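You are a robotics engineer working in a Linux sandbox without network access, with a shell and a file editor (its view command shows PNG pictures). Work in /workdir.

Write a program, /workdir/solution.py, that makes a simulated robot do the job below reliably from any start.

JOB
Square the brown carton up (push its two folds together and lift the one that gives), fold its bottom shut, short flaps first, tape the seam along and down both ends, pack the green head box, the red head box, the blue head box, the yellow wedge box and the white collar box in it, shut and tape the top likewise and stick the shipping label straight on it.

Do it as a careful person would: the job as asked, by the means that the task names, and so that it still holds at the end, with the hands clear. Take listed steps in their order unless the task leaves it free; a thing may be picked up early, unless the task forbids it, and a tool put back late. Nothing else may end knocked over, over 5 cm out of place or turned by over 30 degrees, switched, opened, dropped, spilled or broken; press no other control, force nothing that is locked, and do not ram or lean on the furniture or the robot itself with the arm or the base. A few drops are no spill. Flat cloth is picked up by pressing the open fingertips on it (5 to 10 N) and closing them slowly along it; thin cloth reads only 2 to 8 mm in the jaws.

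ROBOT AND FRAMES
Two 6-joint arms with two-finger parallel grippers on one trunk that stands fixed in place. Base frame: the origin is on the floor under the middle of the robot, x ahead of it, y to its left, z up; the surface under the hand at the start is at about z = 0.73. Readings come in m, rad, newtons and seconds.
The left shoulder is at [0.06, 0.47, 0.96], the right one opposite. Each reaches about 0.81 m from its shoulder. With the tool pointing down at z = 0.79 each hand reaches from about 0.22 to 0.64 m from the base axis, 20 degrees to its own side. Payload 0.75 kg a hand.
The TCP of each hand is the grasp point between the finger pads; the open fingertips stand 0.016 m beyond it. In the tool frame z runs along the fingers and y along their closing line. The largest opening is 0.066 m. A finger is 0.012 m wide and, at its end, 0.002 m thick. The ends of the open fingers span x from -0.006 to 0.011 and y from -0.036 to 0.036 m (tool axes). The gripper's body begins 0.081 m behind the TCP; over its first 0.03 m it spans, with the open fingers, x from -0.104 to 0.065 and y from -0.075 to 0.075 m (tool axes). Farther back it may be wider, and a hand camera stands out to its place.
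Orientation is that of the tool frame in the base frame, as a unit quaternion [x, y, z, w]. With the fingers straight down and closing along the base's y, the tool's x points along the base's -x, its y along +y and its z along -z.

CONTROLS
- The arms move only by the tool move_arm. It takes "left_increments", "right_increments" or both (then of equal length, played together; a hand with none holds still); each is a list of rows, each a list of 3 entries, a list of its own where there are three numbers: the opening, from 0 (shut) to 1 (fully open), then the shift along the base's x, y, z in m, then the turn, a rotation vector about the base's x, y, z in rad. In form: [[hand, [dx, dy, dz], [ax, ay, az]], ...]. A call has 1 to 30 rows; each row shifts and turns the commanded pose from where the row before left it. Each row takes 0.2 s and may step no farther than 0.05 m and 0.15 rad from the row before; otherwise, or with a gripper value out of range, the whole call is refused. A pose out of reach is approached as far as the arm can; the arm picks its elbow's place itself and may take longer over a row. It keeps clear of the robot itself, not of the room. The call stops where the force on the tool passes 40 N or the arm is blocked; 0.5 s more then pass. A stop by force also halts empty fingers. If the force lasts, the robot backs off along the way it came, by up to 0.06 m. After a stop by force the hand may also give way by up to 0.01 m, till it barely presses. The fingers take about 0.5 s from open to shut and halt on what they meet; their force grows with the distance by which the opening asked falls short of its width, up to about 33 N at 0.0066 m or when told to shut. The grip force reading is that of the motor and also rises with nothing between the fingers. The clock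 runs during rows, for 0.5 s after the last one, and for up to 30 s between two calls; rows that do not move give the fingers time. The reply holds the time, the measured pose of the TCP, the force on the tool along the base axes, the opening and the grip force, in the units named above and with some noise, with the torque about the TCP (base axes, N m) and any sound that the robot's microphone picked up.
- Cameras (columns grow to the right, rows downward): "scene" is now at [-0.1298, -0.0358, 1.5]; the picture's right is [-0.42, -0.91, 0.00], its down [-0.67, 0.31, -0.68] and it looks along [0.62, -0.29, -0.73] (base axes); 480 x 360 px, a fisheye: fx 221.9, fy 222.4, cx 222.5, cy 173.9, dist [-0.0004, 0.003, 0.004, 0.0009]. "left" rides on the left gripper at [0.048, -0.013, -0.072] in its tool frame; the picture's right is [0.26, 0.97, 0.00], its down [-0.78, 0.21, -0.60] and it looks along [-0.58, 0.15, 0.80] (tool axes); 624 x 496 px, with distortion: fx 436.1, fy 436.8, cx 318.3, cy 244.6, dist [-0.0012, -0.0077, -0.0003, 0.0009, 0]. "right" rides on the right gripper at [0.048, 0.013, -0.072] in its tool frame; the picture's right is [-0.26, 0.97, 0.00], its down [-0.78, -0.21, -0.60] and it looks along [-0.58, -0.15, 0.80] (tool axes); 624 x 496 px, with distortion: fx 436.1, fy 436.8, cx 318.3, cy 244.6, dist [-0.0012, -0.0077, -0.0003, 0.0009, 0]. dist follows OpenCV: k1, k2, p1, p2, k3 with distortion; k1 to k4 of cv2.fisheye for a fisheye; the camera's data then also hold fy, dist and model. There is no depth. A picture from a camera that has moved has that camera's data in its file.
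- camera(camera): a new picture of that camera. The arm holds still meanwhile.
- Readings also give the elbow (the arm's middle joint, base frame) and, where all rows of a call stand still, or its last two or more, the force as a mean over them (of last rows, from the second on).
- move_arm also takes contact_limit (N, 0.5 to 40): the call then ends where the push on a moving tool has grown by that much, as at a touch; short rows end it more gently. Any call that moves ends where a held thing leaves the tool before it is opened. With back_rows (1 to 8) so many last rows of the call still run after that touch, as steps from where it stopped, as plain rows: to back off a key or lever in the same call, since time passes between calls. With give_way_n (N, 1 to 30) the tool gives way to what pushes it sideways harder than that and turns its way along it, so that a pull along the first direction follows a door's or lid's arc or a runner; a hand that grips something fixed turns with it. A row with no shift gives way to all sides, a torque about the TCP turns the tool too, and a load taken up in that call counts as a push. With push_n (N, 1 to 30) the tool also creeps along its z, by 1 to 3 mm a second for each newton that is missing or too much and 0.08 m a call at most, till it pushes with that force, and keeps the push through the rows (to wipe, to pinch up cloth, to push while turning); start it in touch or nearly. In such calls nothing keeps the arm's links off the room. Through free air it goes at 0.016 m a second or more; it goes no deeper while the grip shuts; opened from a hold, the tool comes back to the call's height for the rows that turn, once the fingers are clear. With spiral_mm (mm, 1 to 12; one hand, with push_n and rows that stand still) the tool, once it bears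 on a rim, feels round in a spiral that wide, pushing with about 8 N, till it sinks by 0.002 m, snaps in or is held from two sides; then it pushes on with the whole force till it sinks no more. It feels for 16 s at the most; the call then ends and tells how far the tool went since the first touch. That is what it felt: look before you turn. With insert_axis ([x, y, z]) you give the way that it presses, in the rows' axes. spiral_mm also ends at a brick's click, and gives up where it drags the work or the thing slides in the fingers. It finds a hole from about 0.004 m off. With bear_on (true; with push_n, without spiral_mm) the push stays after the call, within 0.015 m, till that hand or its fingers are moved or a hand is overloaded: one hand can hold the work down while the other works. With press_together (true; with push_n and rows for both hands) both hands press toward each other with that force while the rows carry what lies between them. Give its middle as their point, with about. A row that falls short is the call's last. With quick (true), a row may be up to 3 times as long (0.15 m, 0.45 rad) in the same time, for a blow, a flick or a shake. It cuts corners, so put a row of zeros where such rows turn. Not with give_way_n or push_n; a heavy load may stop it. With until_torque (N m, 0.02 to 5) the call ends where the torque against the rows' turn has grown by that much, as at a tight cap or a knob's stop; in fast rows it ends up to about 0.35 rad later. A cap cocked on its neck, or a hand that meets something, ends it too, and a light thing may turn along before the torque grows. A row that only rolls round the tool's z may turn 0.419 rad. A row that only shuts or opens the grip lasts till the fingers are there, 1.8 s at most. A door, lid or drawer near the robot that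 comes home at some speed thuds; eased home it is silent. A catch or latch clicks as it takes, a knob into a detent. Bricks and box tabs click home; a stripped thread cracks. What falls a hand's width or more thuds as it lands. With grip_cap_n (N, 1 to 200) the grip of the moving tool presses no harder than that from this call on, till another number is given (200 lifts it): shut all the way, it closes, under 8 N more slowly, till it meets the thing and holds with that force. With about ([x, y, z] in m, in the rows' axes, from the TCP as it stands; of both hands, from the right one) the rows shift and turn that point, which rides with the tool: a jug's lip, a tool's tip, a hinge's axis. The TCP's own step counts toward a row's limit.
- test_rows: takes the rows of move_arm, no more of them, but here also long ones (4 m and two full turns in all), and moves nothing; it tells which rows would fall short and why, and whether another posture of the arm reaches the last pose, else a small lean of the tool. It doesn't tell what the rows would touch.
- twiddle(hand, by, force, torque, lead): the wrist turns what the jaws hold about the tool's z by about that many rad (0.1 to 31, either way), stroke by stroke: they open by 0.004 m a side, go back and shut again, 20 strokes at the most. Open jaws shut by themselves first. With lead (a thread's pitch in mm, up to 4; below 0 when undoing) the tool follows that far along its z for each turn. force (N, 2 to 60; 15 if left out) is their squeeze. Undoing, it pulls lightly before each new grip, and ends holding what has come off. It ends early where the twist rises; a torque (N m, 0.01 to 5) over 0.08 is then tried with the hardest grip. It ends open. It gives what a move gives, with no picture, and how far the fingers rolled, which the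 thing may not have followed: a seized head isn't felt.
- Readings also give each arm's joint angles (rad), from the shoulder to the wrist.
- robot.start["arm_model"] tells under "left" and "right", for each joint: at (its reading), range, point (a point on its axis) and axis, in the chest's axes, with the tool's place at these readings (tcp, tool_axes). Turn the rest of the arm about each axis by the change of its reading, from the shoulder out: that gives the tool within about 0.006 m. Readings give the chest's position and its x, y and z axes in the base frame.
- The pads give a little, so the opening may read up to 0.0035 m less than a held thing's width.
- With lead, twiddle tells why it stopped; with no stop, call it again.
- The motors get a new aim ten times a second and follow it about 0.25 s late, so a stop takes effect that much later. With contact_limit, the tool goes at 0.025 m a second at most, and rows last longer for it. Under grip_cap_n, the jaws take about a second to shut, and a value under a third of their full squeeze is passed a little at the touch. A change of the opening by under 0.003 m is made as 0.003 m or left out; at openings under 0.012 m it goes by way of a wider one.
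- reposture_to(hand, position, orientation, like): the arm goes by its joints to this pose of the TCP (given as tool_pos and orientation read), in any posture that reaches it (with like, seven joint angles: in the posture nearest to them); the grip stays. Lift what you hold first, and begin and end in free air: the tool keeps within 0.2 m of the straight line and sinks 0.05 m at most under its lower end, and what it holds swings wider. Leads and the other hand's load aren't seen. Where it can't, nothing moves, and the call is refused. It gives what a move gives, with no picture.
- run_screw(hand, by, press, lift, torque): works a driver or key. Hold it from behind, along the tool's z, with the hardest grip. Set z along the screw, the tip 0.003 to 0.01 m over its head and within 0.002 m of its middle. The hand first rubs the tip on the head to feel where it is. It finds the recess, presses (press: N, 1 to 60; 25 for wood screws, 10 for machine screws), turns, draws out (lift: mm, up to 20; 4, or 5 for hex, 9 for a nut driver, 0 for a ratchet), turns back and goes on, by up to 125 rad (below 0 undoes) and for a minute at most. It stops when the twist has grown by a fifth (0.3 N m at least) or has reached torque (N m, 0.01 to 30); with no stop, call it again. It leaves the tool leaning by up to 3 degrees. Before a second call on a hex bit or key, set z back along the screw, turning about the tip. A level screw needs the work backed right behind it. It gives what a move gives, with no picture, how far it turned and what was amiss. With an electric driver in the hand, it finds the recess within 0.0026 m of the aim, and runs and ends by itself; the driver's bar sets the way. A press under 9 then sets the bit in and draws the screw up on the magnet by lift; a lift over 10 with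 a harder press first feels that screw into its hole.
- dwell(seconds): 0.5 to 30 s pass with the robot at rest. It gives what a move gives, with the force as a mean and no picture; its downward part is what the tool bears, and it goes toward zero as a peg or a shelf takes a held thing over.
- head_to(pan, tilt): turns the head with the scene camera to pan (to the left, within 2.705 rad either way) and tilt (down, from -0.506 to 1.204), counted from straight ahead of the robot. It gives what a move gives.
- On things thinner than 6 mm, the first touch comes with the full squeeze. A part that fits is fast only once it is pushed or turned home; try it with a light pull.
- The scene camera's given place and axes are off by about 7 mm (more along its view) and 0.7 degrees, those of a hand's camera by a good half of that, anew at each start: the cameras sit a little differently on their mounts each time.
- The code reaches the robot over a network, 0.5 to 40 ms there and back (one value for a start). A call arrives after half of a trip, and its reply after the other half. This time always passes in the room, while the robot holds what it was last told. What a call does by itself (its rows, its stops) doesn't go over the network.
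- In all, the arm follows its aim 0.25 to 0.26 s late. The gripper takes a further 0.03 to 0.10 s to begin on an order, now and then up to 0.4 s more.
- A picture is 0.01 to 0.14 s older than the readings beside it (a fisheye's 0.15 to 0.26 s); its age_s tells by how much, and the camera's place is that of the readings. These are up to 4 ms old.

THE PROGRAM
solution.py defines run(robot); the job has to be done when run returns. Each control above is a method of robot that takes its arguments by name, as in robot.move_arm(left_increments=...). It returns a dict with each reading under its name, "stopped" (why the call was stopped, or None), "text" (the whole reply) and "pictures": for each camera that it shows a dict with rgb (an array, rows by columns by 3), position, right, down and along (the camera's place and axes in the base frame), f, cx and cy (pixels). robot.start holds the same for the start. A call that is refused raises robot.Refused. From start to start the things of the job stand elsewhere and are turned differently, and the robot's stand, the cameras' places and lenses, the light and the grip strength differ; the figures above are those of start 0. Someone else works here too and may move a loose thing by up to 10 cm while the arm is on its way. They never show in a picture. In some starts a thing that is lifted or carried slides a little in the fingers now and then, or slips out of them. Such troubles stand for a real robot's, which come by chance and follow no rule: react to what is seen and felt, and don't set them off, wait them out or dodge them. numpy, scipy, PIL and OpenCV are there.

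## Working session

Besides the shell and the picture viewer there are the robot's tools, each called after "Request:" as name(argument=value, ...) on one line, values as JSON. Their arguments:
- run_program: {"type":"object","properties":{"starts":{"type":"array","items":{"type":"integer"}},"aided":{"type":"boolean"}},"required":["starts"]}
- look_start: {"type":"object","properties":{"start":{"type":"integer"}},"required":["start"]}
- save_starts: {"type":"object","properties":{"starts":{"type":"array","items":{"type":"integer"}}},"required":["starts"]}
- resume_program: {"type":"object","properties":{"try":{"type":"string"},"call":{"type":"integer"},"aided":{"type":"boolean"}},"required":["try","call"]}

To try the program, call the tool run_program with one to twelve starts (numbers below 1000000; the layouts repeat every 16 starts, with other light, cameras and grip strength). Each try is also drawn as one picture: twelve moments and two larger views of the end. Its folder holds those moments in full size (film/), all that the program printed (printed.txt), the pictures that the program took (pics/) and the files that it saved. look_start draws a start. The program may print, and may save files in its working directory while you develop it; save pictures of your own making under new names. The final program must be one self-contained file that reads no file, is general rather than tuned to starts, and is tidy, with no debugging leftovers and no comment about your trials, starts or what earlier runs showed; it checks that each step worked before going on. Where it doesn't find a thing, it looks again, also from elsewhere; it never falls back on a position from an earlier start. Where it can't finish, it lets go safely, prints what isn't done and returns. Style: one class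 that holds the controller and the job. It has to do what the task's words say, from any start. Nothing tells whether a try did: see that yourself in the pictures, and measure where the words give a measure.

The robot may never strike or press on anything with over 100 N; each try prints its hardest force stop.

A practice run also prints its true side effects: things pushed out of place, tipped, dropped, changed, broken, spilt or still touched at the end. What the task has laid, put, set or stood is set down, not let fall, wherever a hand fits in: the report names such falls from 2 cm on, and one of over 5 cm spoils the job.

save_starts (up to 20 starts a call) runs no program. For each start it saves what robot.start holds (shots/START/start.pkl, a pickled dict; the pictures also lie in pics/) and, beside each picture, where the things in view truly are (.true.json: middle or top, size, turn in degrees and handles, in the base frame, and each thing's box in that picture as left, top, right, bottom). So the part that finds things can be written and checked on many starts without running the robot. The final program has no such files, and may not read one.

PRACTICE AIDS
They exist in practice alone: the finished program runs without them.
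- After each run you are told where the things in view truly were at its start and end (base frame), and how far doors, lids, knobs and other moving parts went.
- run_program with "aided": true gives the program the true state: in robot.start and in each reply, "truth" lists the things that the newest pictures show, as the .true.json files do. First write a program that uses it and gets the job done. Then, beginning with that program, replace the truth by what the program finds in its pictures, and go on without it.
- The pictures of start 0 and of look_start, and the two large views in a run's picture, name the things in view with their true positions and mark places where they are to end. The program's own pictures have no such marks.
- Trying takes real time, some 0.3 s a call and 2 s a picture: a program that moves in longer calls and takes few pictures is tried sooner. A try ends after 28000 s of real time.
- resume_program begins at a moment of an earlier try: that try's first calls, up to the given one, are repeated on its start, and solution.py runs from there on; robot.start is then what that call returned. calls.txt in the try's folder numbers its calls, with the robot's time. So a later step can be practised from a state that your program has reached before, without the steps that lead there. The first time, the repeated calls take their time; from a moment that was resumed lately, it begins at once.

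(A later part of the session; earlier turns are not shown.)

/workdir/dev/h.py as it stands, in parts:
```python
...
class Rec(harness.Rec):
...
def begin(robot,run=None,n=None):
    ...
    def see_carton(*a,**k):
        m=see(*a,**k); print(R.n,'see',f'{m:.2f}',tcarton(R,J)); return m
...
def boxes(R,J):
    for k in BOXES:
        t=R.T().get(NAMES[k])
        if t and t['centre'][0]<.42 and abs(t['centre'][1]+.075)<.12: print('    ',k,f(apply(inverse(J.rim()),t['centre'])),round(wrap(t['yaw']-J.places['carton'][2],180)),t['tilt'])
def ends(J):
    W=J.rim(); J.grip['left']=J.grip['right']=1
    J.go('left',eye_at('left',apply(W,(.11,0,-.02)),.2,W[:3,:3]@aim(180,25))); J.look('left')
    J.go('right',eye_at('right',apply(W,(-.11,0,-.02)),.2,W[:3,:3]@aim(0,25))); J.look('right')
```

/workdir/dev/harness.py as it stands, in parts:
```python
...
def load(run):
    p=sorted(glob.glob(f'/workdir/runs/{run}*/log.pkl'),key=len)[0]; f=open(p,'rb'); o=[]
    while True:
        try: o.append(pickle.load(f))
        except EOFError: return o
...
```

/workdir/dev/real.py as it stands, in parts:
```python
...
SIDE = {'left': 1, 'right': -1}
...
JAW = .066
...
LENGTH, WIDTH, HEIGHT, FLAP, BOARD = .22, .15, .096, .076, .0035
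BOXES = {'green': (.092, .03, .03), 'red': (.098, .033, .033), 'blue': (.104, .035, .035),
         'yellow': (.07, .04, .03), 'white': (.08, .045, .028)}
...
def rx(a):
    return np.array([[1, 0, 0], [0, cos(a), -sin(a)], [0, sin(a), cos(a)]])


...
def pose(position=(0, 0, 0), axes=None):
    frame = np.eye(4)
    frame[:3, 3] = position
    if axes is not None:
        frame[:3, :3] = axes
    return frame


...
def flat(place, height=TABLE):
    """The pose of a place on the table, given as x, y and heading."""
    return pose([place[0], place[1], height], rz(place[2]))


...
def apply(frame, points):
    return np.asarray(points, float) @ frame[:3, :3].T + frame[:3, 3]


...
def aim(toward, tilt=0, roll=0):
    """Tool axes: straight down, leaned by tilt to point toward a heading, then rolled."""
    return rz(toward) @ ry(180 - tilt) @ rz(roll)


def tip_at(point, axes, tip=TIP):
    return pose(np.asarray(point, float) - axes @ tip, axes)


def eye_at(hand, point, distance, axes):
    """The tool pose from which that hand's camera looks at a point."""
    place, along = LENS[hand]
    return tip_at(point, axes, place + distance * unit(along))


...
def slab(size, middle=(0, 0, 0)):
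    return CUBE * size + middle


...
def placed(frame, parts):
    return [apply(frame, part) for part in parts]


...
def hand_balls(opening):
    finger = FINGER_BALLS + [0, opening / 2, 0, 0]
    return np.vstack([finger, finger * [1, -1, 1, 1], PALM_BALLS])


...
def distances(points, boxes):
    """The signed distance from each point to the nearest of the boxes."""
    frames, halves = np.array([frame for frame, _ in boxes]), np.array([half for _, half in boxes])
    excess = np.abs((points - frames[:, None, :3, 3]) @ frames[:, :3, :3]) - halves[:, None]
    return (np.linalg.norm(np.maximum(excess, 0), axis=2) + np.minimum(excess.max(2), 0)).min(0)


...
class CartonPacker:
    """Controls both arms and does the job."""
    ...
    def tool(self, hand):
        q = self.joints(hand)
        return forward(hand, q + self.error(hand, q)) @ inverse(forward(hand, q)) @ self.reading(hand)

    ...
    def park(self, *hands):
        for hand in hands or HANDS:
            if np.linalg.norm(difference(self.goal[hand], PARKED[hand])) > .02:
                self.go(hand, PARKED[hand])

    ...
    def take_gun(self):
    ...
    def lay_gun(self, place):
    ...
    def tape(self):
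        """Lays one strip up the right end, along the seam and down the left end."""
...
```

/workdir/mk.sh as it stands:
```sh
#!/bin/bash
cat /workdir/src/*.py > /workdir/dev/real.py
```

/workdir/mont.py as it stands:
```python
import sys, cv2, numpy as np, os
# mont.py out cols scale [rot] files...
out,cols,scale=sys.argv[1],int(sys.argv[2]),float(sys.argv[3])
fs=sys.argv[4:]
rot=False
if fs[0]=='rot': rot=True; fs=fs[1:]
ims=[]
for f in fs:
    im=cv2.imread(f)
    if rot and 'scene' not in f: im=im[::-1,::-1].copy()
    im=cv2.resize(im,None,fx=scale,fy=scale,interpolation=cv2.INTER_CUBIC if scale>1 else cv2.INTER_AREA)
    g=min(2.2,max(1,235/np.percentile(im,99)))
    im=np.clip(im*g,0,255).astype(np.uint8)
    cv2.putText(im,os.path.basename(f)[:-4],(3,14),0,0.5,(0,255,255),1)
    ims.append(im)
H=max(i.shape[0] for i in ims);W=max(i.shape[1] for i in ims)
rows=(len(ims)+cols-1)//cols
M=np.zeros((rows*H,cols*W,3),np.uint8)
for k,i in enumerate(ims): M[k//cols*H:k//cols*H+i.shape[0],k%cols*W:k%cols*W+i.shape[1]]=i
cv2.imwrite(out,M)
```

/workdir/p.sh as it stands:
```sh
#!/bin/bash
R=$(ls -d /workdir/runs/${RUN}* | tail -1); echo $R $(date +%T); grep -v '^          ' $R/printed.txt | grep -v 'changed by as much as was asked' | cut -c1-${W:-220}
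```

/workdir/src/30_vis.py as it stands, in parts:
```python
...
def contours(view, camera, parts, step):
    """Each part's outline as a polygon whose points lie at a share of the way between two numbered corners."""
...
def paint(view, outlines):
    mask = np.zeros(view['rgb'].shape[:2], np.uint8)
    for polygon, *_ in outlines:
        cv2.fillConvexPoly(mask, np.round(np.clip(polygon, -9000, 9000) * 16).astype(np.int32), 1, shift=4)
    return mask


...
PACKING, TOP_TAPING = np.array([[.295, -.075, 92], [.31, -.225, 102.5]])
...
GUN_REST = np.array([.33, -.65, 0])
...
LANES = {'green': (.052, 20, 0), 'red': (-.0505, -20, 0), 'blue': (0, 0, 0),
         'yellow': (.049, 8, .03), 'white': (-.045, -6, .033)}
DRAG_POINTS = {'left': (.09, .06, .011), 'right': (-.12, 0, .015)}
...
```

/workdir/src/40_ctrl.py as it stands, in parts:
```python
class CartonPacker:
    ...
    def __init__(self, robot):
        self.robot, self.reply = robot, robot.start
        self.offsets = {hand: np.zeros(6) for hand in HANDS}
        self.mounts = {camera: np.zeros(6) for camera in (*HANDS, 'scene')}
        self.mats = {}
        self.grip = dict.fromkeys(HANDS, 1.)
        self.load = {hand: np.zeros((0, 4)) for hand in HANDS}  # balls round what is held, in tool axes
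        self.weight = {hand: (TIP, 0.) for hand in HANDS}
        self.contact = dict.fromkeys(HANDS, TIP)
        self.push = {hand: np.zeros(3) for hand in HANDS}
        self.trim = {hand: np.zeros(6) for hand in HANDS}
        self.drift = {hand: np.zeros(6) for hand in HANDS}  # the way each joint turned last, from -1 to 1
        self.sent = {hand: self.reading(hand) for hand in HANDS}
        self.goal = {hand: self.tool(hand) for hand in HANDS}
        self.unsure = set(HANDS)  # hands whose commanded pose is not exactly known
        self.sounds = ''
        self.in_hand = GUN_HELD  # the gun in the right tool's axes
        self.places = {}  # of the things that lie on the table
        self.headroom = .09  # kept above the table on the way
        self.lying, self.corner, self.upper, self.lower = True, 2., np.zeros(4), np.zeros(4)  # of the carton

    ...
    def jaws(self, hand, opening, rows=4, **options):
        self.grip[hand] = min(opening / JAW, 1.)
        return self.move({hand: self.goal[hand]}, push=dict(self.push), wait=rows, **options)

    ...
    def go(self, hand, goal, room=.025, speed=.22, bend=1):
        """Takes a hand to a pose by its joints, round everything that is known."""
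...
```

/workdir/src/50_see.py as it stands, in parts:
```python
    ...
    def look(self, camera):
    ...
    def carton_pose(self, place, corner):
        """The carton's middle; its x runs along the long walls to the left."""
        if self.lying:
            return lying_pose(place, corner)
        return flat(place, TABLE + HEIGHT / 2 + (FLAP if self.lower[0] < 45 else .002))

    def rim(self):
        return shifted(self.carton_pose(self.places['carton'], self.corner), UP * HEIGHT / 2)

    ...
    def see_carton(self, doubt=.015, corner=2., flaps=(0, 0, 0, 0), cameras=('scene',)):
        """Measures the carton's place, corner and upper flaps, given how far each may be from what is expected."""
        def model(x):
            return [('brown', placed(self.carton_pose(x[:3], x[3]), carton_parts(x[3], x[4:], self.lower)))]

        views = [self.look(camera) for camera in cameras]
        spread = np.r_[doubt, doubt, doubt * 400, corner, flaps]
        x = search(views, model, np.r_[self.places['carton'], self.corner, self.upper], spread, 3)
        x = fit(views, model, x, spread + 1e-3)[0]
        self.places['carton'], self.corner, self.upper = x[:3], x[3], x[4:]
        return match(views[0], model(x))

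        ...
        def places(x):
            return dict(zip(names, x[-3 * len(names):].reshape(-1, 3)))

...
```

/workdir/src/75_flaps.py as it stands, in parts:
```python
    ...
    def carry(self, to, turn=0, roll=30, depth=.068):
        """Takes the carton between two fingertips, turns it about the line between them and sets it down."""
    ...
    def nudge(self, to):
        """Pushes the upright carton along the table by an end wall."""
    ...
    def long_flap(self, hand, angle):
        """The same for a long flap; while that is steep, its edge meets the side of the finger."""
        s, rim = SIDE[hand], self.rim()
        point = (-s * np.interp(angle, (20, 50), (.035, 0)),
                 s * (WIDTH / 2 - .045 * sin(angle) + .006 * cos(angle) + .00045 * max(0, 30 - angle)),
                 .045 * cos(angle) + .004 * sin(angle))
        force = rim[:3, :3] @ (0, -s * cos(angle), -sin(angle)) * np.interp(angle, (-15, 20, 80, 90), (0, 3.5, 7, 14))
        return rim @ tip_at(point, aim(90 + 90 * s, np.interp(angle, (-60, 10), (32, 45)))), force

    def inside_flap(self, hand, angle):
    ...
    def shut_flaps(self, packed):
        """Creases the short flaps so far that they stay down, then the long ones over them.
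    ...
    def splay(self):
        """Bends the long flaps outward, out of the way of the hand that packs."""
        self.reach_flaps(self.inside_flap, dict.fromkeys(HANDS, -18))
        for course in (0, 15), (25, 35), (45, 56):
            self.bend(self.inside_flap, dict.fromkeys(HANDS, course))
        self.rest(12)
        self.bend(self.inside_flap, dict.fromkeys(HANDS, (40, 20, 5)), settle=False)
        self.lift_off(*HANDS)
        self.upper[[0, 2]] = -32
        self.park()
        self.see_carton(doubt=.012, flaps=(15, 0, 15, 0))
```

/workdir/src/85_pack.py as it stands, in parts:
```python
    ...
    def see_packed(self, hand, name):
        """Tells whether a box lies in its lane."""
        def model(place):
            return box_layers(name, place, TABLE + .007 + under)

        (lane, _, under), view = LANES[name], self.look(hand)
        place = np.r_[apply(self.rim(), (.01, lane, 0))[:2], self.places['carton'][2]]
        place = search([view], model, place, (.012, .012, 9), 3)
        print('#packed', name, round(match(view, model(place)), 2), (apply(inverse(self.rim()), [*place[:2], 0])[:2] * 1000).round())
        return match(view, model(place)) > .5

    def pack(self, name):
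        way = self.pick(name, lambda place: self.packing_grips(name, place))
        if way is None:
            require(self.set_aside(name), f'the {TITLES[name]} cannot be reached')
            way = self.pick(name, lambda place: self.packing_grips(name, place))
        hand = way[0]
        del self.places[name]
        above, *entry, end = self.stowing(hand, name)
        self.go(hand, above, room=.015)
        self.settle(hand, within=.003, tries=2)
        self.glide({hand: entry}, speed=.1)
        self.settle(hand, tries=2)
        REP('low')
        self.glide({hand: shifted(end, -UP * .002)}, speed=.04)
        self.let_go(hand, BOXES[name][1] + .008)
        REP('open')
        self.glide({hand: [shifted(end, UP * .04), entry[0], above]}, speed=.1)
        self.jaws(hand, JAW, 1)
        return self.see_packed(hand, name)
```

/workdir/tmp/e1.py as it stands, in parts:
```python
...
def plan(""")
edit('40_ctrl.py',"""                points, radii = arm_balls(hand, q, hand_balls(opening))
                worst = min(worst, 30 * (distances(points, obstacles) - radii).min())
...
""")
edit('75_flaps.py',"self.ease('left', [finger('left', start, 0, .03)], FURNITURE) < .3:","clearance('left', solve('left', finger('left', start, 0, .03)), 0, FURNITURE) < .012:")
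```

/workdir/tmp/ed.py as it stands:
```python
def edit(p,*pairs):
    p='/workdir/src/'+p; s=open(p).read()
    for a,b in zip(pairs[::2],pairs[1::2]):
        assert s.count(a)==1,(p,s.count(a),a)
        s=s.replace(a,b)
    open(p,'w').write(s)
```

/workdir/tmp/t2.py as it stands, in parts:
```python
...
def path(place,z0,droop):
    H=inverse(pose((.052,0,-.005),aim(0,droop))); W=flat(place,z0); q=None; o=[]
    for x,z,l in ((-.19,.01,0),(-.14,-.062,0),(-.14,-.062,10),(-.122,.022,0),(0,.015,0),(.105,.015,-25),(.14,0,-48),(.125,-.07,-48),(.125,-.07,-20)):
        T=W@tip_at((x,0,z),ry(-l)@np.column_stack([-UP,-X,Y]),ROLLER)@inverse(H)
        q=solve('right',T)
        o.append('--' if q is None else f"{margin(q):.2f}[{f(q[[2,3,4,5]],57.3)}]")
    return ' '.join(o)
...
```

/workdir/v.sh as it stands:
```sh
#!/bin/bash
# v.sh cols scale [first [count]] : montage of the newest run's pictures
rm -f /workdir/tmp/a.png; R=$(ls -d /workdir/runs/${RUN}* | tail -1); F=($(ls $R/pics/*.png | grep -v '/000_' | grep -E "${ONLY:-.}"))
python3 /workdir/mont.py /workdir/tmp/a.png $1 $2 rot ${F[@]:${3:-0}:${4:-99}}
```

```bash
cd /workdir && RUN=082 W=200 ./p.sh | sed 's/R(215[^|]*|/|/' | head -75; RUN=082 ./v.sh 4 .55
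```

```text
/workdir/runs/082_start1 17:13:08
312 {'left': 15, 'right': 15} L(207 -72 873) e(3 1 -1) F(7 -4 -1) w0 R(369 -70 874) e(-2 2 -0) F(-7 1 0) w0 | true(288 -75 780 h95 c87 t0) t[-16 -0 -16 -0] err(0 2 -0 h-5) est c85 [0 0 -0 0]
314 {'left': 35, 'right': 35} L(193 -73 869) e(4 1 1) F(9 -3 4) w0 R(384 -70 869) e(-3 3 1) F(-11 -2 5) w0 | true(287 -76 780 h95 c87 t0) t[-30 -0 -27 -0] err(1 3 0 h-5) est c85 [0 0 -0 0]
315 {'left': 56, 'right': 56} L(175 -74 856) e(-0 -0 -1) F(7 -2 5) w0 R(398 -70 857) e(-2 2 0) F(-9 -0 6) w0 | true(287 -76 780 h95 c87 t0) t[-55 -0 -57 -0] err(1 3 0 h-5) est c85 [0 0 -0 0]
317 {'left': 5, 'right': 5} L(190 -77 874) e(-22 -3 -1) F(-2 5 -0) w0 R(377 -81 875) e(14 -8 -0) F(3 3 -1) w0 | true(286 -78 780 h95 c88 t0) t[-32 -0 -36 -0] err(2 5 0 h-5) est c85 [0 0 -0 0]
321 see 0.92 true(362 10 780 h0 c90 t0) t[? ? ? ?] err(-76 -89 0 h93) est c84 [-49 0 -31 0]
== splayed @321 t=579.5 real=63
323 refind green left True 553 108 -30 err 2,-2,-0
336 low L(237 -74 760) e(1 0 1) F(1 0 -2) w30 R(216 -696 1033) e(-1 1 -0) F(-0 -1 -1) w0 | true(286 -78 780 h95 c88 t0) t[? ? -36 -0] err(0 -1 0 h-3) est c84 [-49 0 -31 0]
338 open L(235 -73 745) e(-1 0 0) F(-2 5 4) w38 R(216 -696 1033) e(-1 1 -0) F(1 -1 0) w0 | true(285 -78 780 h96 c88 t0) t[? ? -36 -0] err(1 -1 -0 h-3) est c84 [-49 0 -31 0]
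#packed green 0.0 [10. 56.]
green False
     green 8 52 -77 1 3
== green @341 t=605.9 real=110
343 refind red left True 353 185 30 err 4,0,-0
354 low L(335 -68 758) e(2 1 -1) F(2 -4 -5) w33 R(216 -696 1033) e(-2 1 -0) F(1 -0 0) w0 | true(285 -77 780 h96 c88 t0) t[-32 ? ? ?] err(2 -1 0 h-3) est c84 [-49 0 -31 0]
356 open L(332 -72 749) e(-1 -3 3) F(-0 -1 4) w41 R(216 -696 1033) e(-2 1 -0) F(-0 0 -0) w0 | true(285 -77 780 h96 c88 t0) t[-33 ? ? ?] err(1 -2 0 h-3) est c84 [-49 0 -31 0]
#packed red 0.0 [ 10. -50.]
red False
     green 8 52 -77 1 3
     red 7 -41 -74 -1 0
== red @359 t=631.1 real=155
361 refind blue left True 288 255 63 err 5,-1,-1
371 low L(286 -71 762) e(0 0 -1) F(-1 3 -4) w35 | true(285 -77 780 h96 c88 t0) t[-32 ? -36 ?] err(1 -1 0 h-3) est c84 [-49 0 -31 0]
373 open L(284 -73 748) e(-2 -1 -1) F(-1 1 2) w43 | true(285 -77 780 h96 c88 t0) t[-32 ? -36 ?] err(1 -1 0 h-3) est c84 [-49 0 -31 0]
#packed blue 0.0 [10.  0.]
blue False
     green 9 52 -77 1 3
     red 7 -45 -75 -3 0
     blue 8 4 -73 0 0
== blue @376 t=660.2 real=200
378 refind yellow left True 452 160 59 err 4,0,-1
390 low L(244 -72 787) e(6 1 0) F(6 -7 -2) w40 | true(285 -77 780 h96 c88 t0) t[? ? -36 -0] err(1 -2 0 h-3) est c84 [-49 0 -31 0]
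392 open L(246 -72 776) e(8 2 3) F(4 -0 4) w48 | true(280 -76 780 h97 c88 t0) t[? ? -36 ?] err(6 -3 0 h-4) est c84 [-49 0 -31 0]
#packed yellow 0.0 [15. 61.]
yellow False
     green 9 58 -77 2 3
     red 9 -40 -75 -2 0
     blue 10 9 -73 1 0
     yellow 8 47 -47 0 3
== yellow @395 t=684.3 real=245
397 refind white left True 495 264 75 err 5,-1,-0
408 low L(321 -78 795) e(-9 -9 6) F(-7 -2 11) w44 | true(280 -75 780 h97 c88 t0) t[-32 -0 ? ?] err(6 -3 0 h-4) est c84 [-49 0 -31 0]
410 open L(327 -72 775) e(-3 -3 -0) F(-4 -2 12) w53 | true(296 -71 780 h95 c88 t0) t[-32 -0 ? ?] err(-10 -8 0 h-2) est c84 [-49 0 -31 0]
#packed white 0.94 [ 11. -45.]
white True
     green 17 40 -77 1 3
     red 12 -58 -75 -4 0
     blue 14 -9 -73 -1 0
     yellow 14 30 -47 -2 3
     white 9 -43 -43 -3 3
== white @413 t=713.0 real=290
415 see 0.75 true(373 17 780 h0 c90 t0) t[? ? ? ?] err(-70 -87 0 h93) est c87 [-69 0 -39 0]
     green 10 58 -77 1 3
     blue 7 9 -73 -1 0
     yellow 7 48 -47 -2 3
     white 1 -26 -43 -3 3
== packed @415 t=717.9 real=299
```

View /workdir/tmp/a.png

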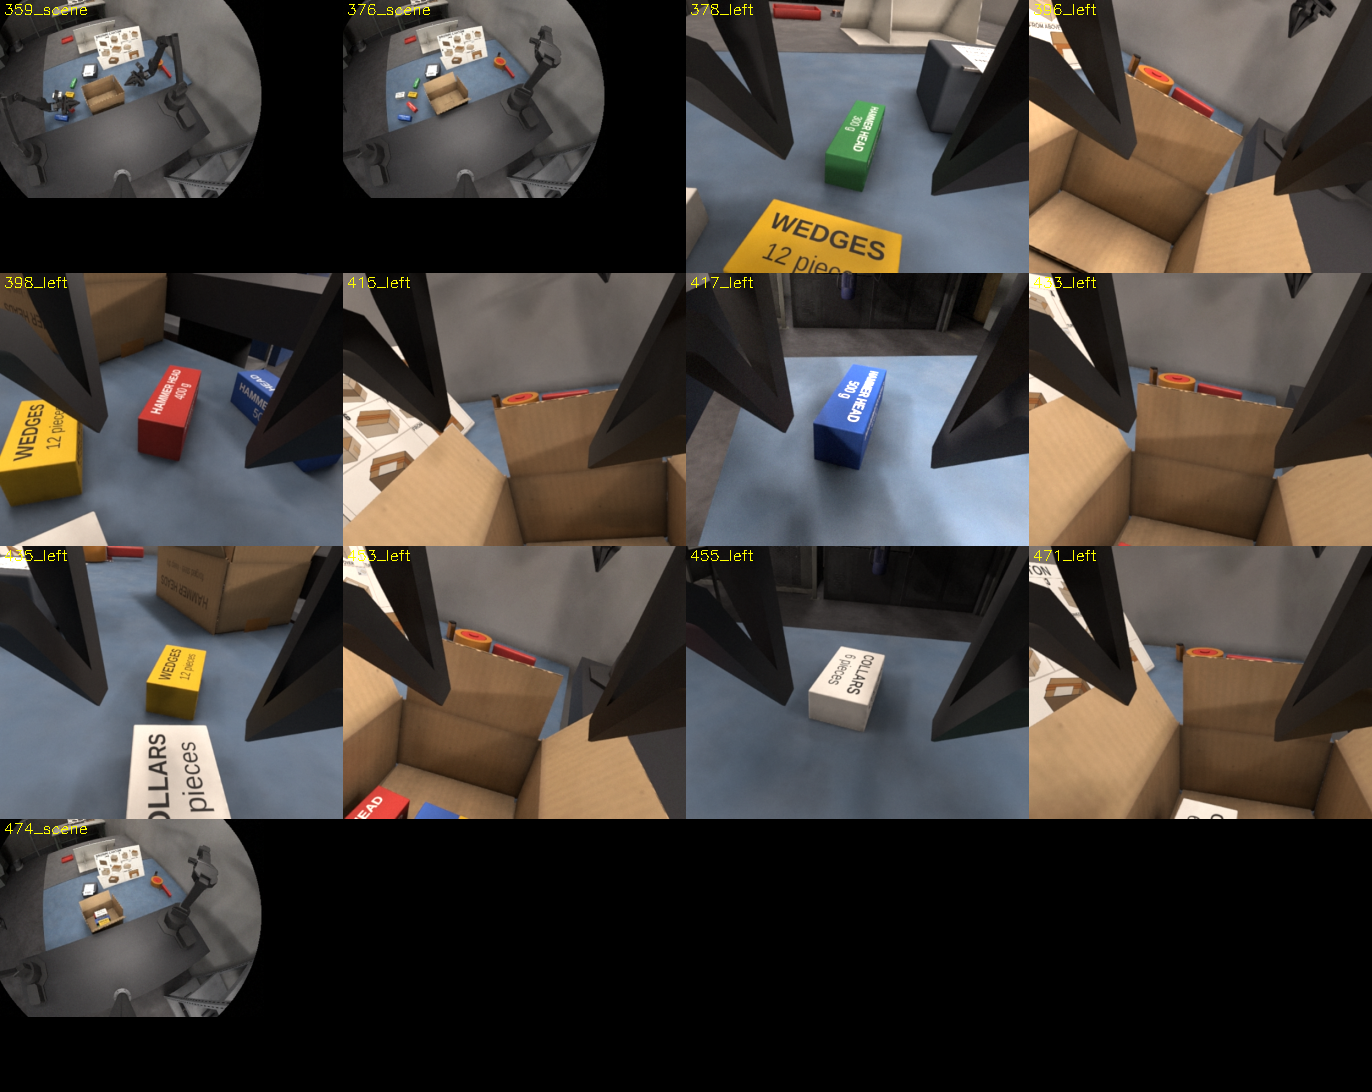

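```bash
cd /workdir/tmp && python3 - <<'E'
from ed import edit
edit('30_vis.py',"'yellow': (.049, 8, .03), 'white': (-.045, -6, .033)}","'yellow': (.047, 17, .028), 'white': (-.044, -15, .031)}\nCONTENTS = slab((.14, .135, .07), (.01, 0, -.008))")
edit('40_ctrl.py',"        self.places = {}  # of the things that lie on the table\n","        self.places = {}  # of the things that lie on the table\n        self.packed = []\n")
edit('50_see.py',"        spread = np.r_[doubt, doubt, doubt * 400, corner, flaps]\n","""        for view in views if self.packed else ():
            contents = placed(self.carton_pose(self.places['carton'], self.corner), [CONTENTS])
            view['blind'] = np.maximum(view['blind'], paint(view, contours(view, view['pose'], contents, .1)))
        spread = np.r_[doubt, doubt, doubt * 400, corner, flaps]
""")
edit('85_pack.py',"""        (lane, _, under), view = LANES[name], self.look(hand)
        place = np.r_[apply(self.rim(), (.01, lane, 0))[:2], self.places['carton'][2]]
""","""        lane, _, under = LANES[name]
        middle = apply(self.rim(), (.01, lane, under + .035 - HEIGHT))
        self.grip[hand] = 1.
        self.go(hand, eye_at(hand, middle, .26, self.rim()[:3, :3] @ aim(90 + 90 * SIDE[hand], -5)), room=.015)
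        view, place = self.look(hand), np.r_[middle[:2], self.places['carton'][2]]
""","""        self.jaws(hand, JAW, 1)
        return self.see_packed(hand, name)""","""        if self.see_packed(hand, name):
            self.packed.append(name)""")
edit('75_flaps.py',"""        self.upper[[0, 2]] = -32
        self.park()
        self.see_carton(doubt=.012, flaps=(15, 0, 15, 0))""","""        self.upper[[0, 2]] = -34
        self.park()
        self.see_carton(doubt=.012)""")
E
cd /workdir && ./mk.sh && cat > dev/x.py <<'E'
from h import *
def run(robot):
    R,J,mark,rep=begin(robot,'080_start1',284)
    if 'Dry' in str(robot): real.match=lambda *a:1; real.search=lambda v,m,x,*a:x
    J.carry(PACKING,-180,195); mark('flipped')
    J.splay(); mark('splayed')
    for k in BOXES:
        J.pack(k); boxes(R,J); mark(k)
    J.park(); J.see_carton(); boxes(R,J); mark('packed')
    J.shut_flaps(True); mark('shut')
    J.park('right'); J.nudge(TOP_TAPING); mark('nudged')
    J.take_gun(); mark('gun')
    J.tape(); mark('taped'); J.park('left'); J.lay_gun(GUN_REST); J.see_carton(); mark('laid'); ends(J)
E
python3 dev/dr.py
```

```text
dry ok 371.50000000000006
#yaw {'left': 9.0, 'right': 0}
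#packed green 1 [10. 52.]
#packed red 1 [ 10. -50.]
#packed blue 1 [10.  0.]
#packed yellow 1 [10. 47.]
#packed white 1 [ 10. -44.]
```

Request:
resume_program(try="080_start1", call=284, aided=true)

```text
start 1: the program ran to its end; ended at 759 s after 146 calls; force stops 1, the hardest at 40 N; side effects: order carton front top is still touched; order carton back top is still touched; picture: runs/083_start1/film.png
truly, at the start (base frame, m): brown carton middle [0.399, -0.112, 0.732], turned -81.0 degrees; green head box middle [0.565, 0.11, 0.745], turned -137.0 degrees; brown carton inside top [0.357, -0.118, 0.808], turned -81.0 degrees; red head box middle [0.257, 0.096, 0.746], turned 177.0 degrees; blue head box middle [0.283, 0.256, 0.747], turned -116.0 degrees; yellow wedge box middle [0.432, 0.091, 0.745], turned -81.0 degrees; white collar box middle [0.49, 0.265, 0.744], turned -105.0 degrees; shipping label middle [0.575, -0.041, 0.805], turned -110.0 degrees; brown carton back wall middle [0.423, -0.26, 0.741], turned to 178.0 degrees (shut 90.0, open 0.0); brown carton back bottom flap middle [0.338, -0.273, 0.741], turned to 0.0 degrees (shut 90.0, open 0.0); brown carton front bottom flap middle [0.314, -0.125, 0.732], turned to 0.0 degrees (shut 90.0, open 0.0); brown carton left wall middle [0.393, -0.077, 0.738], turned to 2.0 degrees (shut 90.0, open 0.0); brown carton left bottom flap middle [0.312, -0.09, 0.738], turned to 0.0 degrees (shut 90.0, open 0.0); brown carton back top flap middle [0.508, -0.246, 0.741], turned to 0.0 degrees (shut 90.0, open 0.0); brown carton front top flap middle [0.484, -0.098, 0.732], turned to 0.0 degrees (shut 90.0, open 0.0); brown carton left top flap middle [0.475, -0.064, 0.738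], turned to 0.0 degrees (shut 90.0, open 0.0)
truly, at the end (base frame, m): brown carton middle [0.358, -0.075, 0.78], turned -87.0 degrees; green head box middle [0.235, -0.08, 0.752], turned 97.0 degrees; brown carton inside top [0.281, -0.078, 0.738], turned -87.0 degrees; red head box middle [0.33, -0.072, 0.753], turned -87.0 degrees; blue head box middle [0.283, -0.078, 0.754], turned 95.0 degrees; yellow wedge box middle [0.24, -0.08, 0.782], turned -87.0 degrees; white collar box middle [0.323, -0.075, 0.784], turned 95.0 degrees; shipping label middle [0.575, -0.041, 0.805], turned -110.0 degrees; brown carton back top flap middle [0.228, -0.087, 0.858], turned to 37.6 degrees (shut 90.0, open 0.0); brown carton front top flap middle [0.32, -0.076, 0.828], turned to 89.8 degrees (shut 90.0, open 0.0); brown carton right top flap middle [0.283, -0.155, 0.82], turned to 96.8 degrees (shut 90.0, open 0.0); brown carton left top flap middle [0.279, -0.008, 0.824], turned to 89.7 degrees (shut 90.0, open 0.0); brown carton back wall middle [0.205, -0.088, 0.78], turned to 92.5 degrees (shut 90.0, open 0.0); brown carton front bottom flap middle [0.32, -0.076, 0.732], turned to 90.0 degrees (shut 90.0, open 0.0); brown carton right wall middle [0.287, -0.193, 0.78], turned to 87.5 degrees (shut 90.0, open 0.0); brown carton right bottom flap middle [0.283, -0.155, 0.735], turned to 89.7 degrees (shut 90.0, open 0.0)
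truly, parts that move: brown carton back wall turns from 90 (shut) to 0 (open) degrees: 178 at the start, 92.5 to 178 on the way, 92.5 at the end; brown carton back bottom flap turns from 90 (shut) to 0 (open) degrees: 0 at the start, 0 to 90.5 on the way, 90 at the end; brown carton front bottom flap turns from 90 (shut) to 0 (open) degrees: 0 at the start, 0 to 90.5 on the way, 90 at the end; brown carton left wall turns from 90 (shut) to 0 (open) degrees: 2 at the start, 2 to 87.5 on the way, 87.5 at the end; brown carton left bottom flap turns from 90 (shut) to 0 (open) degrees: 0 at the start, 0 to 95.4 on the way, 89.7 at the end; brown carton back top flap turns from 90 (shut) to 0 (open) degrees: 0 at the start, -62.8 to 37.6 on the way, 37.6 at the end; brown carton front top flap turns from 90 (shut) to 0 (open) degrees: 0 at the start, -58.1 to 90.5 on the way, 89.8 at the end; brown carton left top flap turns from 90 (shut) to 0 (open) degrees: 0 at the start, -1.1 to 96.3 on the way, 89.7 at the end
4) w0 R(321 -74 834) e(2 -1 2) F(3 -0 21) w0 | true(279 -80 780 h94 c88 t0) t[90 97 -35 96] err(9 5 -0 h1) est c87 [-34 92 -34 92]
420 see 0.91 true(279 -80 780 h94 c88 t0) t[90 97 -35 90] err(-1 3 -0 h-0) est c86 [53 92 -34 92]
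426 {'left': 20} L(214 -115 871) e(3 1 -0) F(-1 -2 4) w0 R(321 -74 834) e(3 -1 2) F(2 0 23) w0 | true(279 -80 780 h94 c88 t0) t[90 97 24 90] err(-1 3 -0 h-0) est c86 [53 92 -34 92]
429 {'left': 50} L(222 -86 865) e(-12 -6 5) F(-10 -2 18) w0 R(321 -74 834) e(3 -1 2) F(4 1 21) w0 | true(279 -79 780 h94 c88 t0) t[90 97 34 90] err(-1 3 0 h0) est c86 [53 92 -34 92]
   [430] stopped: stopped in row 2 (left hand): the force on the tool passed its limit at 40 N (the readings are from after the 
FAILED RuntimeError('a move was cut short (stopped in row 2 (left hand): the force on the tool passed its limit at 40 N (the readings are from after the stop); the commanded pose is now the measured one)') ['run:10', 'shut_flaps:1434', 'bend:1396', 'glide:744', 'require:567']
                                                                                                                                                                                                                                                                                                                                                                                                                                                                                                                                                                                                                                                                                                                                                                                                                                                                                                                                                                                                                                                                                                                                                                                                                                                                                                                                                                                                                                                                                                                                                            .
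```

```bash
cd /workdir; RUN=083 W=190 ./p.sh | sed 's/R(21[56][^|]*|/|/; s/L(29[45] 5[45][^R]*R/R/' | grep -v refind | tail -62; RUN=083 ./v.sh 4 .55 2
```

```text
302 {'left': 15, 'right': 15} L(205 -82 873) e(1 0 -1) F(8 -5 -1) w0 R(369 -68 873) e(-1 2 -1) F(-6 2 -1) w0 | true(287 -76 780 h96 c87 t0) t[-18 -0 -18 0] err(1 -0 0 h-2) est c89 [0 0 -0 0]
303 {'left': 35, 'right': 35} L(193 -83 869) e(4 1 1) F(9 -4 2) w0 R(383 -68 869) e(-3 1 0) F(-11 -3 5) w0 | true(287 -76 780 h96 c87 t0) t[-31 -0 -29 0] err(1 -0 -0 h-2) est c89 [0 0 -0 0]
304 {'left': 56, 'right': 56} L(175 -85 857) e(0 0 0) F(8 -2 5) w0 R(398 -67 857) e(-1 1 0) F(-10 -2 6) w0 | true(287 -76 780 h96 c87 t0) t[-56 -0 -56 0] err(1 -0 0 h-2) est c89 [0 0 -0 0]
306 {'left': 5, 'right': 5} L(192 -85 874) e(-21 -3 -1) F(-1 3 -1) w0 R(377 -78 874) e(15 -7 -1) F(4 3 -2) w0 | true(285 -77 780 h97 c88 t0) t[-32 -0 -35 0] err(2 1 0 h-2) est c89 [0 0 -0 0]
310 see 0.92 true(361 12 780 h0 c90 t0) t[? ? ? ?] err(-71 -91 0 h99) est c90 [-34 0 -34 0]
== splayed @310 t=554.4 real=118
323 low L(240 -80 760) e(0 -1 2) F(1 -1 -2) w30 R(217 -696 1032) e(-1 1 -1) F(0 -1 0) w0 | true(285 -77 780 h97 c88 t0) t[? ? -35 0] err(5 -2 0 h2) est c90 [-34 0 -34 0]
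325 open L(240 -80 746) e(1 -1 2) F(0 -0 3) w38 R(217 -696 1032) e(-1 1 -1) F(1 -1 -0) w0 | true(285 -77 780 h97 c88 t0) t[? ? -36 0] err(5 -2 0 h2) est c90 [-34 0 -34 0]
#packed green 0.77 [ 2. 47.]
     green 8 50 -76 2 0
== green @328 t=580.8 real=166
341 low L(337 -64 759) e(2 1 0) F(-0 -0 -2) w33 | true(286 -77 780 h96 c88 t0) t[-32 ? ? ?] err(4 -2 0 h2) est c90 [-34 0 -34 0]
343 open L(335 -65 747) e(-0 -1 2) F(-0 2 4) w41 | true(286 -77 780 h96 c88 t0) t[-33 ? ? ?] err(4 -2 0 h2) est c90 [-34 0 -34 0]
#packed red 0.88 [  3. -45.]
     green 8 49 -76 2 0
     red 9 -42 -74 -1 0
== red @346 t=607.8 real=218
359 low L(289 -71 761) e(0 0 -2) F(-1 2 -6) w35 | true(286 -77 780 h96 c88 t0) t[-33 ? -35 ?] err(4 -2 0 h2) est c90 [-34 0 -34 0]
361 open L(288 -75 750) e(-1 -3 1) F(0 0 3) w43 | true(286 -77 780 h96 c88 t0) t[-33 ? -35 ?] err(4 -2 0 h2) est c90 [-34 0 -34 0]
#packed blue 0.78 [ 2. -0.]
     green 9 50 -76 2 0
     red 8 -45 -74 -2 0
     blue 6 3 -73 0 0
== blue @364 t=638.8 real=271
373 low L(245 -80 788) e(0 -1 0) F(-1 -0 -0) w40 | true(286 -77 780 h96 c88 t0) t[? ? -35 ?] err(4 -2 0 h2) est c90 [-34 0 -34 0]
375 open L(245 -80 775) e(0 -2 2) F(-0 2 4) w47 | true(284 -77 780 h97 c88 t0) t[? ? -35 ?] err(5 -2 0 h2) est c90 [-34 0 -34 0]
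#packed yellow 0.95 [ 9. 44.]
     green 9 51 -76 3 0
     red 8 -45 -74 -2 0
     blue 6 3 -73 0 0
     yellow 8 46 -46 -2 0
== yellow @378 t=662.0 real=317
389 low L(331 -66 791) e(1 -0 0) F(-2 5 0) w44 | true(284 -77 780 h97 c88 t0) t[-32 ? ? -1] err(5 -2 0 h2) est c90 [-34 0 -34 0]
391 open L(329 -70 780) e(-1 -5 4) F(-2 1 4) w53 | true(286 -76 780 h96 c88 t0) t[-32 ? ? -1] err(4 -3 0 h2) est c90 [-34 0 -34 0]
#packed white 0.89 [  5. -41.]
     green 9 49 -76 2 0
     red 9 -46 -74 -3 0
     blue 7 0 -73 0 0
     yellow 9 44 -46 -2 0
     white 6 -40 -44 0 0
== white @394 t=689.4 real=367
396 see 0.88 true(362 13 780 h0 c90 t0) t[? ? ? ?] err(-72 -90 0 h98) est c89 [-34 0 -34 0]
     green 7 49 -76 3 0
     red 8 -46 -74 -2 0
     blue 5 1 -73 1 0
     yellow 6 44 -46 -1 0
     white 5 -39 -44 1 0
== packed @396 t=693.7 real=376
403 {'left': 45, 'right': 45} L(258 14 845) e(3 1 -2) F(0 8 -1) w0 R(283 -172 847) e(2 1 -0) F(3 -8 1) w0 | true(286 -76 780 h96 c87 t0) t[? 41 -35 44] err(4 -1 0 h2) est c89 [-34 0 -34 0]
406 {'left': 100, 'right': 100} L(260 -1 823) e(3 -2 1) F(0 3 6) w0 R(276 -157 822) e(-3 4 1) F(2 5 6) w0 | true(286 -76 780 h96 c87 t0) t[? 97 -35 94] err(4 -1 0 h2) est c89 [-34 0 -34 0]
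407 {'right': 150} L(260 -1 823) e(3 -2 1) F(1 2 5) w0 R(278 -175 797) e(-3 -2 -2) F(0 9 8) w0 | true(286 -76 780 h96 c88 t0) t[? 159 -35 94] err(4 -1 0 h2) est c89 [-34 0 -34 0]
409 {'right': 80} L(259 -1 822) e(3 -2 0) F(2 2 6) w0 R(273 -160 828) e(-7 2 -5) F(2 3 -1) w0 | true(286 -77 780 h96 c88 t0) t[? 97 -35 96] err(4 -0 0 h2) est c89 [-34 0 -34 0]
411 see 0.93 true(286 -77 780 h96 c88 t0) t[? 97 -35 96] err(3 1 0 h-2) est c87 [-34 92 -34 92]
415 {'right': 20} L(259 -2 822) e(3 -2 -0) F(1 0 6) w0 R(352 -35 870) e(-3 -0 -2) F(6 3 2) w0 | true(286 -77 780 h96 c88 t0) t[27 97 -35 96] err(3 1 0 h-2) est c87 [-34 92 -34 92]
416 {'right': 50} L(256 -3 822) e(-1 -4 0) F(0 1 4) w0 R(334 -69 863) e(2 2 3) F(9 6 5) w0 | true(279 -80 780 h94 c88 t0) t[41 97 -35 96] err(9 4 -0 h1) est c87 [-34 92 -34 92]
417 {'right': 75} L(256 -3 822) e(-1 -4 -0) F(1 1 5) w0 R(322 -74 841) e(1 -2 -3) F(4 2 8) w0 | true(279 -80 780 h94 c88 t0) t[80 97 -35 96] err(9 5 -0 h1) est c87 [-34 92 -34 92]
418 {'right': 90} L(256 -3 822) e(-1 -4 -0) F(1 0 4) w0 R(321 -74 834) e(2 -1 2) F(3 -0 21) w0 | true(279 -80 780 h94 c88 t0) t[90 97 -35 96] err(9 5 -0 h1) est c87 [-34 92 -34 92]
420 see 0.91 true(279 -80 780 h94 c88 t0) t[90 97 -35 90] err(-1 3 -0 h-0) est c86 [53 92 -34 92]
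426 {'left': 20} L(214 -115 871) e(3 1 -0) F(-1 -2 4) w0 R(321 -74 834) e(3 -1 2) F(2 0 23) w0 | true(279 -80 780 h94 c88 t0) t[90 97 24 90] err(-1 3 -0 h-0) est c86 [53 92 -34 92]
429 {'left': 50} L(222 -86 865) e(-12 -6 5) F(-10 -2 18) w0 R(321 -74 834) e(3 -1 2) F(4 1 21) w0 | true(279 -79 780 h94 c88 t0) t[90 97 34 90] err(-1 3 0 h0) est c86 [53 92 -34 92]
   [430] stopped: stopped in row 2 (left hand): the force on the tool passed its limit at 40 N (the readings are from after the 
FAILED RuntimeError('a move was cut short (stopped in row 2 (left hand): the force on the tool passed its limit at 40 N (the readings are from after the stop); the commanded pose is now the 
```

View /workdir/tmp/a.png

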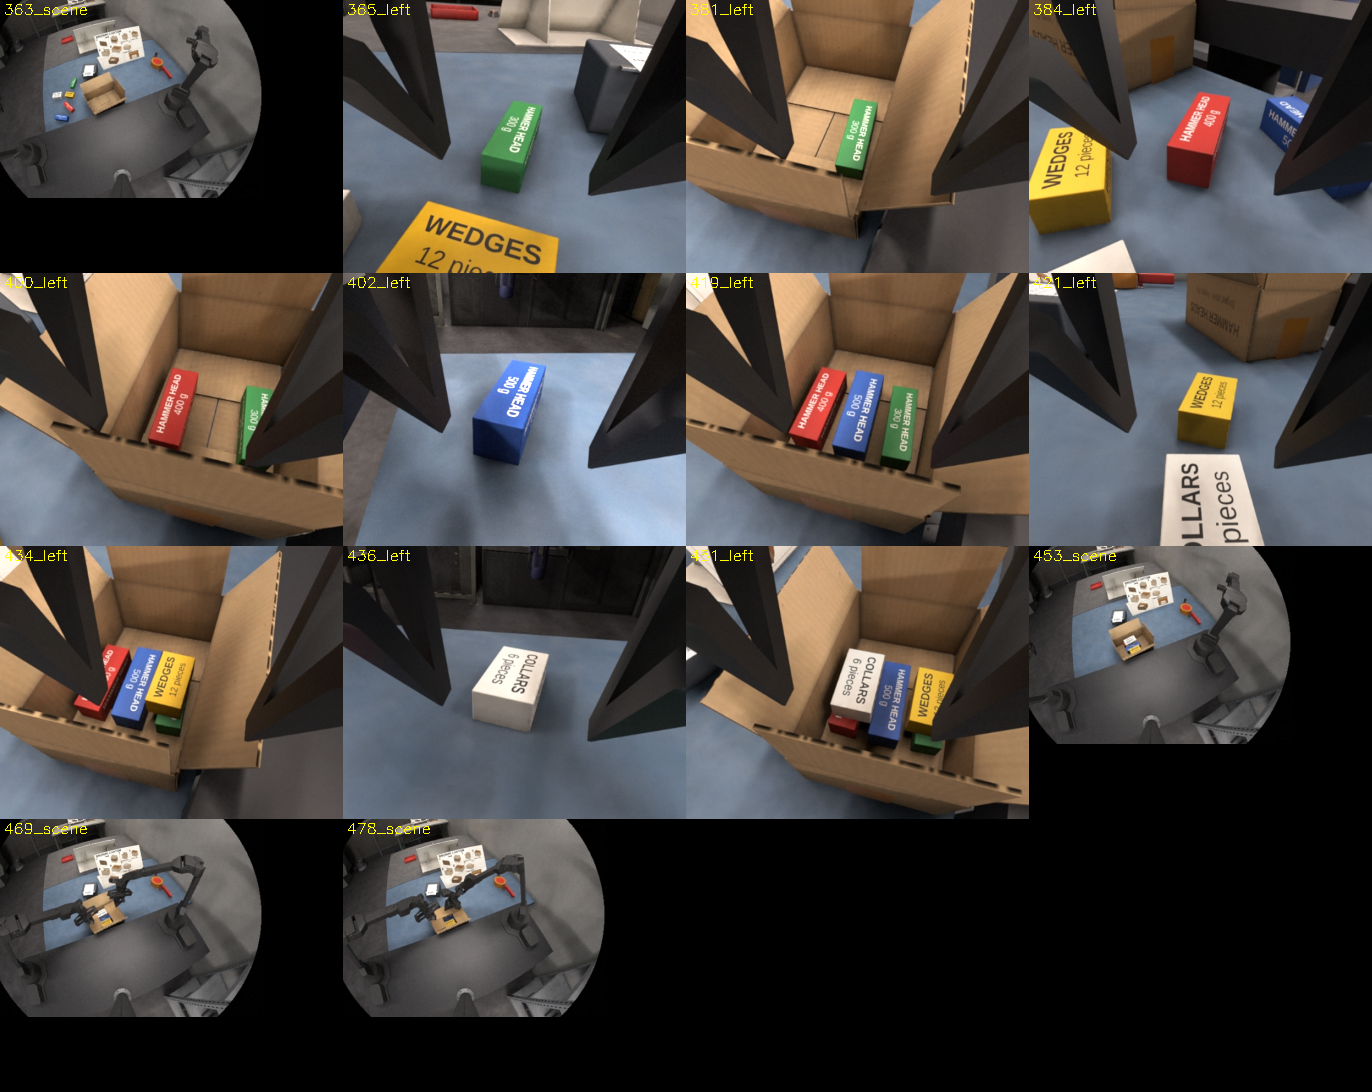

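```bash
cd /workdir && ls runs/083_start1 runs/083_start1/film; python3 - <<'E'
import cv2,glob
fs=sorted(glob.glob('/workdir/runs/083_start1/film/*'))
for f in fs[-3:]: print(f,cv2.imread(f).shape)
im=cv2.imread('/workdir/runs/083_start1/film.png'); print(im.shape)
h=im.shape[0]; cv2.imwrite('/workdir/tmp/a.png',im[int(h*.55):])
E
```

```text
runs/083_start1:
calls.txt
film
film.png
log.pkl
pics
printed.txt
solution.py
state_294.pkl
state_310.pkl
state_328.pkl
state_346.pkl
state_364.pkl
state_378.pkl
state_394.pkl
state_396.pkl
x.py

runs/083_start1/film:
00_399s.png
01_443s.png
02_467s.png
03_514s.png
04_514s.png
05_554s.png
06_585s.png
07_652s.png
08_687s.png
09_730s.png
10_733s.png
11_759s.png
/workdir/runs/083_start1/film/09_730s.png (400, 640, 3)
/workdir/runs/083_start1/film/10_733s.png (400, 640, 3)
/workdir/runs/083_start1/film/11_759s.png (400, 640, 3)
(1000, 1280, 3)
```

View /workdir/tmp/a.png

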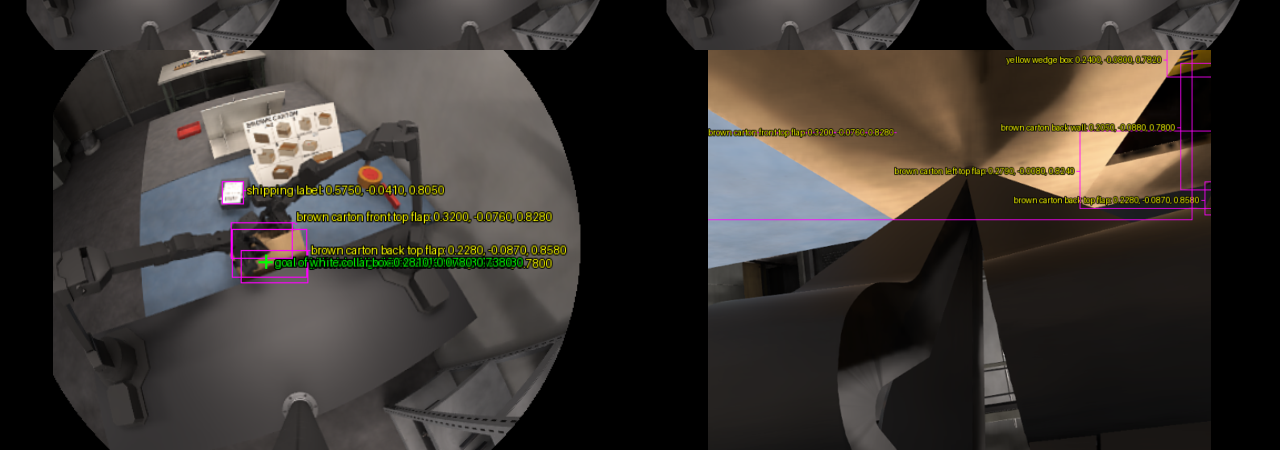

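```bash
cd /workdir && cat > tmp/g1.py <<'E'
import sys; sys.path.insert(0,'/workdir/dev')
from h import *
class D: start=pickle.load(open('/workdir/shots/0/start.pkl','rb'))
J=CartonPacker(D); J.__dict__.update(pickle.load(open('/workdir/runs/083_start1/state_396.pkl','rb')))
for n,name,kw,r in load('083_start1'):
    if n in(426,427,428,429,430): J.reply=r; print(n,f(r['left_wrist_force'],10),f(r['right_wrist_force'],10),f(r['right_tool_pos'],10000),f(r['right_torque'],100))
W=flat((.279,-.079,94),.828)
for a in (20,30,35,38,45,55,65):
    fl=W@pose((0,.0733,0),rx(a))@pose((0,0,.038)); B=[(fl,np.array([.107,.002,.038]))]
    b=hand_balls(0); p=apply(J.tool('right'),b[:,:3]); d=distances(p,B)-b[:,3]; print(a,round(d.min()*1000),f(b[d.argmin()]))
E
python3 tmp/g1.py; grep -n "def long_flap" -A9 runs/066_start1/*.py dev/old*.py 2>/dev/null | head -20; RUN=066 W=170 ./p.sh | tail -14
```

```text
426 -12 -23 39 20 3 234 3142 -833 8433 13 2 4
427 -21 -89 57 29 -1 230 3142 -832 8434 -7 23 15
428 -76 -33 146 54 0 207 3142 -832 8433 17 51 54
429 -97 -23 179 35 11 213 3143 -833 8433 11 64 68
430 -18 14 27 10 -9 27 3186 -857 8444 0 0 2
20 15 10 55 -95 22
30 6 10 55 -95 22
35 4 10 55 -95 22
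38 4 10 55 -95 22
45 5 10 55 -95 22
55 12 10 55 -95 22
65 20 50 13 -80 18
204 {'left': 20, 'right': 20} L(260 -108 944) e(-2 0 -4) F(-7 4 0) w0 R(392 -40 946) e(2 -1 -2) F(10 1 -1) w0 | true(319 -73 856 h90 c92 t1) b[17 97 28 95] err(7 -0 -2 h8
207 {'right': 50} L(259 -109 946) e(-3 -1 -3) F(-6 3 -0) w0 R(366 -68 933) e(-2 -1 -2) F(2 -1 6) w0 | true(313 -80 854 h92 c87 t0) b[48 97 30 95] err(13 7 -0 h6) est c91 
210 {'right': 70} L(262 -108 946) e(-0 -1 -2) F(-5 2 1) w0 R(362 -72 919) e(3 -4 -2) F(6 -2 8) w0 | true(316 -79 854 h92 c87 t0) b[72 97 30 95] err(10 6 -0 h6) est c91 [0
213 {'right': 90} L(263 -108 946) e(1 -1 -2) F(-8 2 0) w0 R(360 -72 909) e(7 -3 4) F(7 -6 25) w0 | true(317 -79 854 h92 c87 t0) b[90 97 29 95] err(9 6 0 h6) est c91 [0 92
216 {'left': 50} L(295 -74 932) e(10 5 -3) F(-2 3 5) w0 R(357 -71 909) e(3 -2 4) F(3 -6 27) w0 | true(314 -78 854 h92 c87 t0) b[90 97 66 95] err(13 5 0 h7) est c91 [53 92
219 {'left': 70} L(295 -76 917) e(1 2 -4) F(-2 1 2) w0 R(356 -71 909) e(2 -2 4) F(3 -10 29) w0 | true(313 -78 854 h92 c87 t0) b[90 97 80 95] err(14 5 0 h7) est c91 [53 92
220 {'left': 90} L(298 -77 908) e(-2 -0 3) F(1 -1 17) w0 R(355 -71 909) e(2 -2 4) F(3 -9 29) w0 | true(312 -78 854 h92 c88 t0) b[90 97 90 95] err(14 5 0 h7) est c91 [53 9
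222 {'left': 45, 'right': 45} L(296 -78 936) e(14 5 -2) F(-0 1 -1) w0 R(350 -56 925) e(-20 7 -13) F(-2 -4 2) w0 | true(311 -74 854 h92 c90 t0) b[68 97 65 95] err(15 1 -0 
224 see 0.94 true(311 -74 854 h92 c90 t0) b[53 97 53 95] err(2 2 -0 h-2) est c88 [53 92 53 92]
== shut @224 t=366.0 real=102
229 squeezed L(312 40 835) e(-1 -2 1) F(-3 14 2) w0 R(313 -187 834) e(0 0 -0) F(-2 -14 1) w0 | true(314 -73 854 h92 c87 t0) b[53 97 53 95] err(-1 1 -0 h-2) est c88 [53 92
230 down L(324 -77 835) e(8 1 5) F(-4 17 3) w0 R(367 -300 834) e(-1 2 4) F(-1 -10 5) w0 | true(348 -188 854 h103 c87 t0) b[53 97 53 95] err(-34 115 -0 h-13) est c88 [53 9
233 see 0.92 true(345 -189 854 h104 c87 t0) b[53 97 53 95] err(3 -1 -0 h1) est c94 [53 92 53 92]
== at taping @233 t=383.5 real=123
```

```bash
cd /workdir/tmp && python3 - <<'E'
from ed import edit
edit('75_flaps.py',"""        return rim @ tip_at(point, aim(90 + 90 * s, np.interp(angle, (-60, 10), (32, 45)))), force
""","""        toward = 180 if hand == 'left' else np.interp(angle, (50, 85), (0, 18))  # leaves the near flap room to swing
        return rim @ tip_at(point, aim(toward, np.interp(angle, (-60, 10), (32, 45)))), force
""")
E
cd /workdir && ./mk.sh && cat > dev/x.py <<'E'
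from h import *
def run(robot):
    R,J,mark,rep=begin(robot,'083_start1',396)
    J.shut_flaps(True); mark('shut')
    J.park('right'); J.nudge(TOP_TAPING); mark('nudged')
    J.take_gun(); mark('gun')
    J.tape(); mark('taped'); J.park('left'); J.lay_gun(GUN_REST); J.see_carton(); mark('laid'); ends(J)
E
python3 dev/dr.py
```

```text
dry ok 191.00000000000003
```

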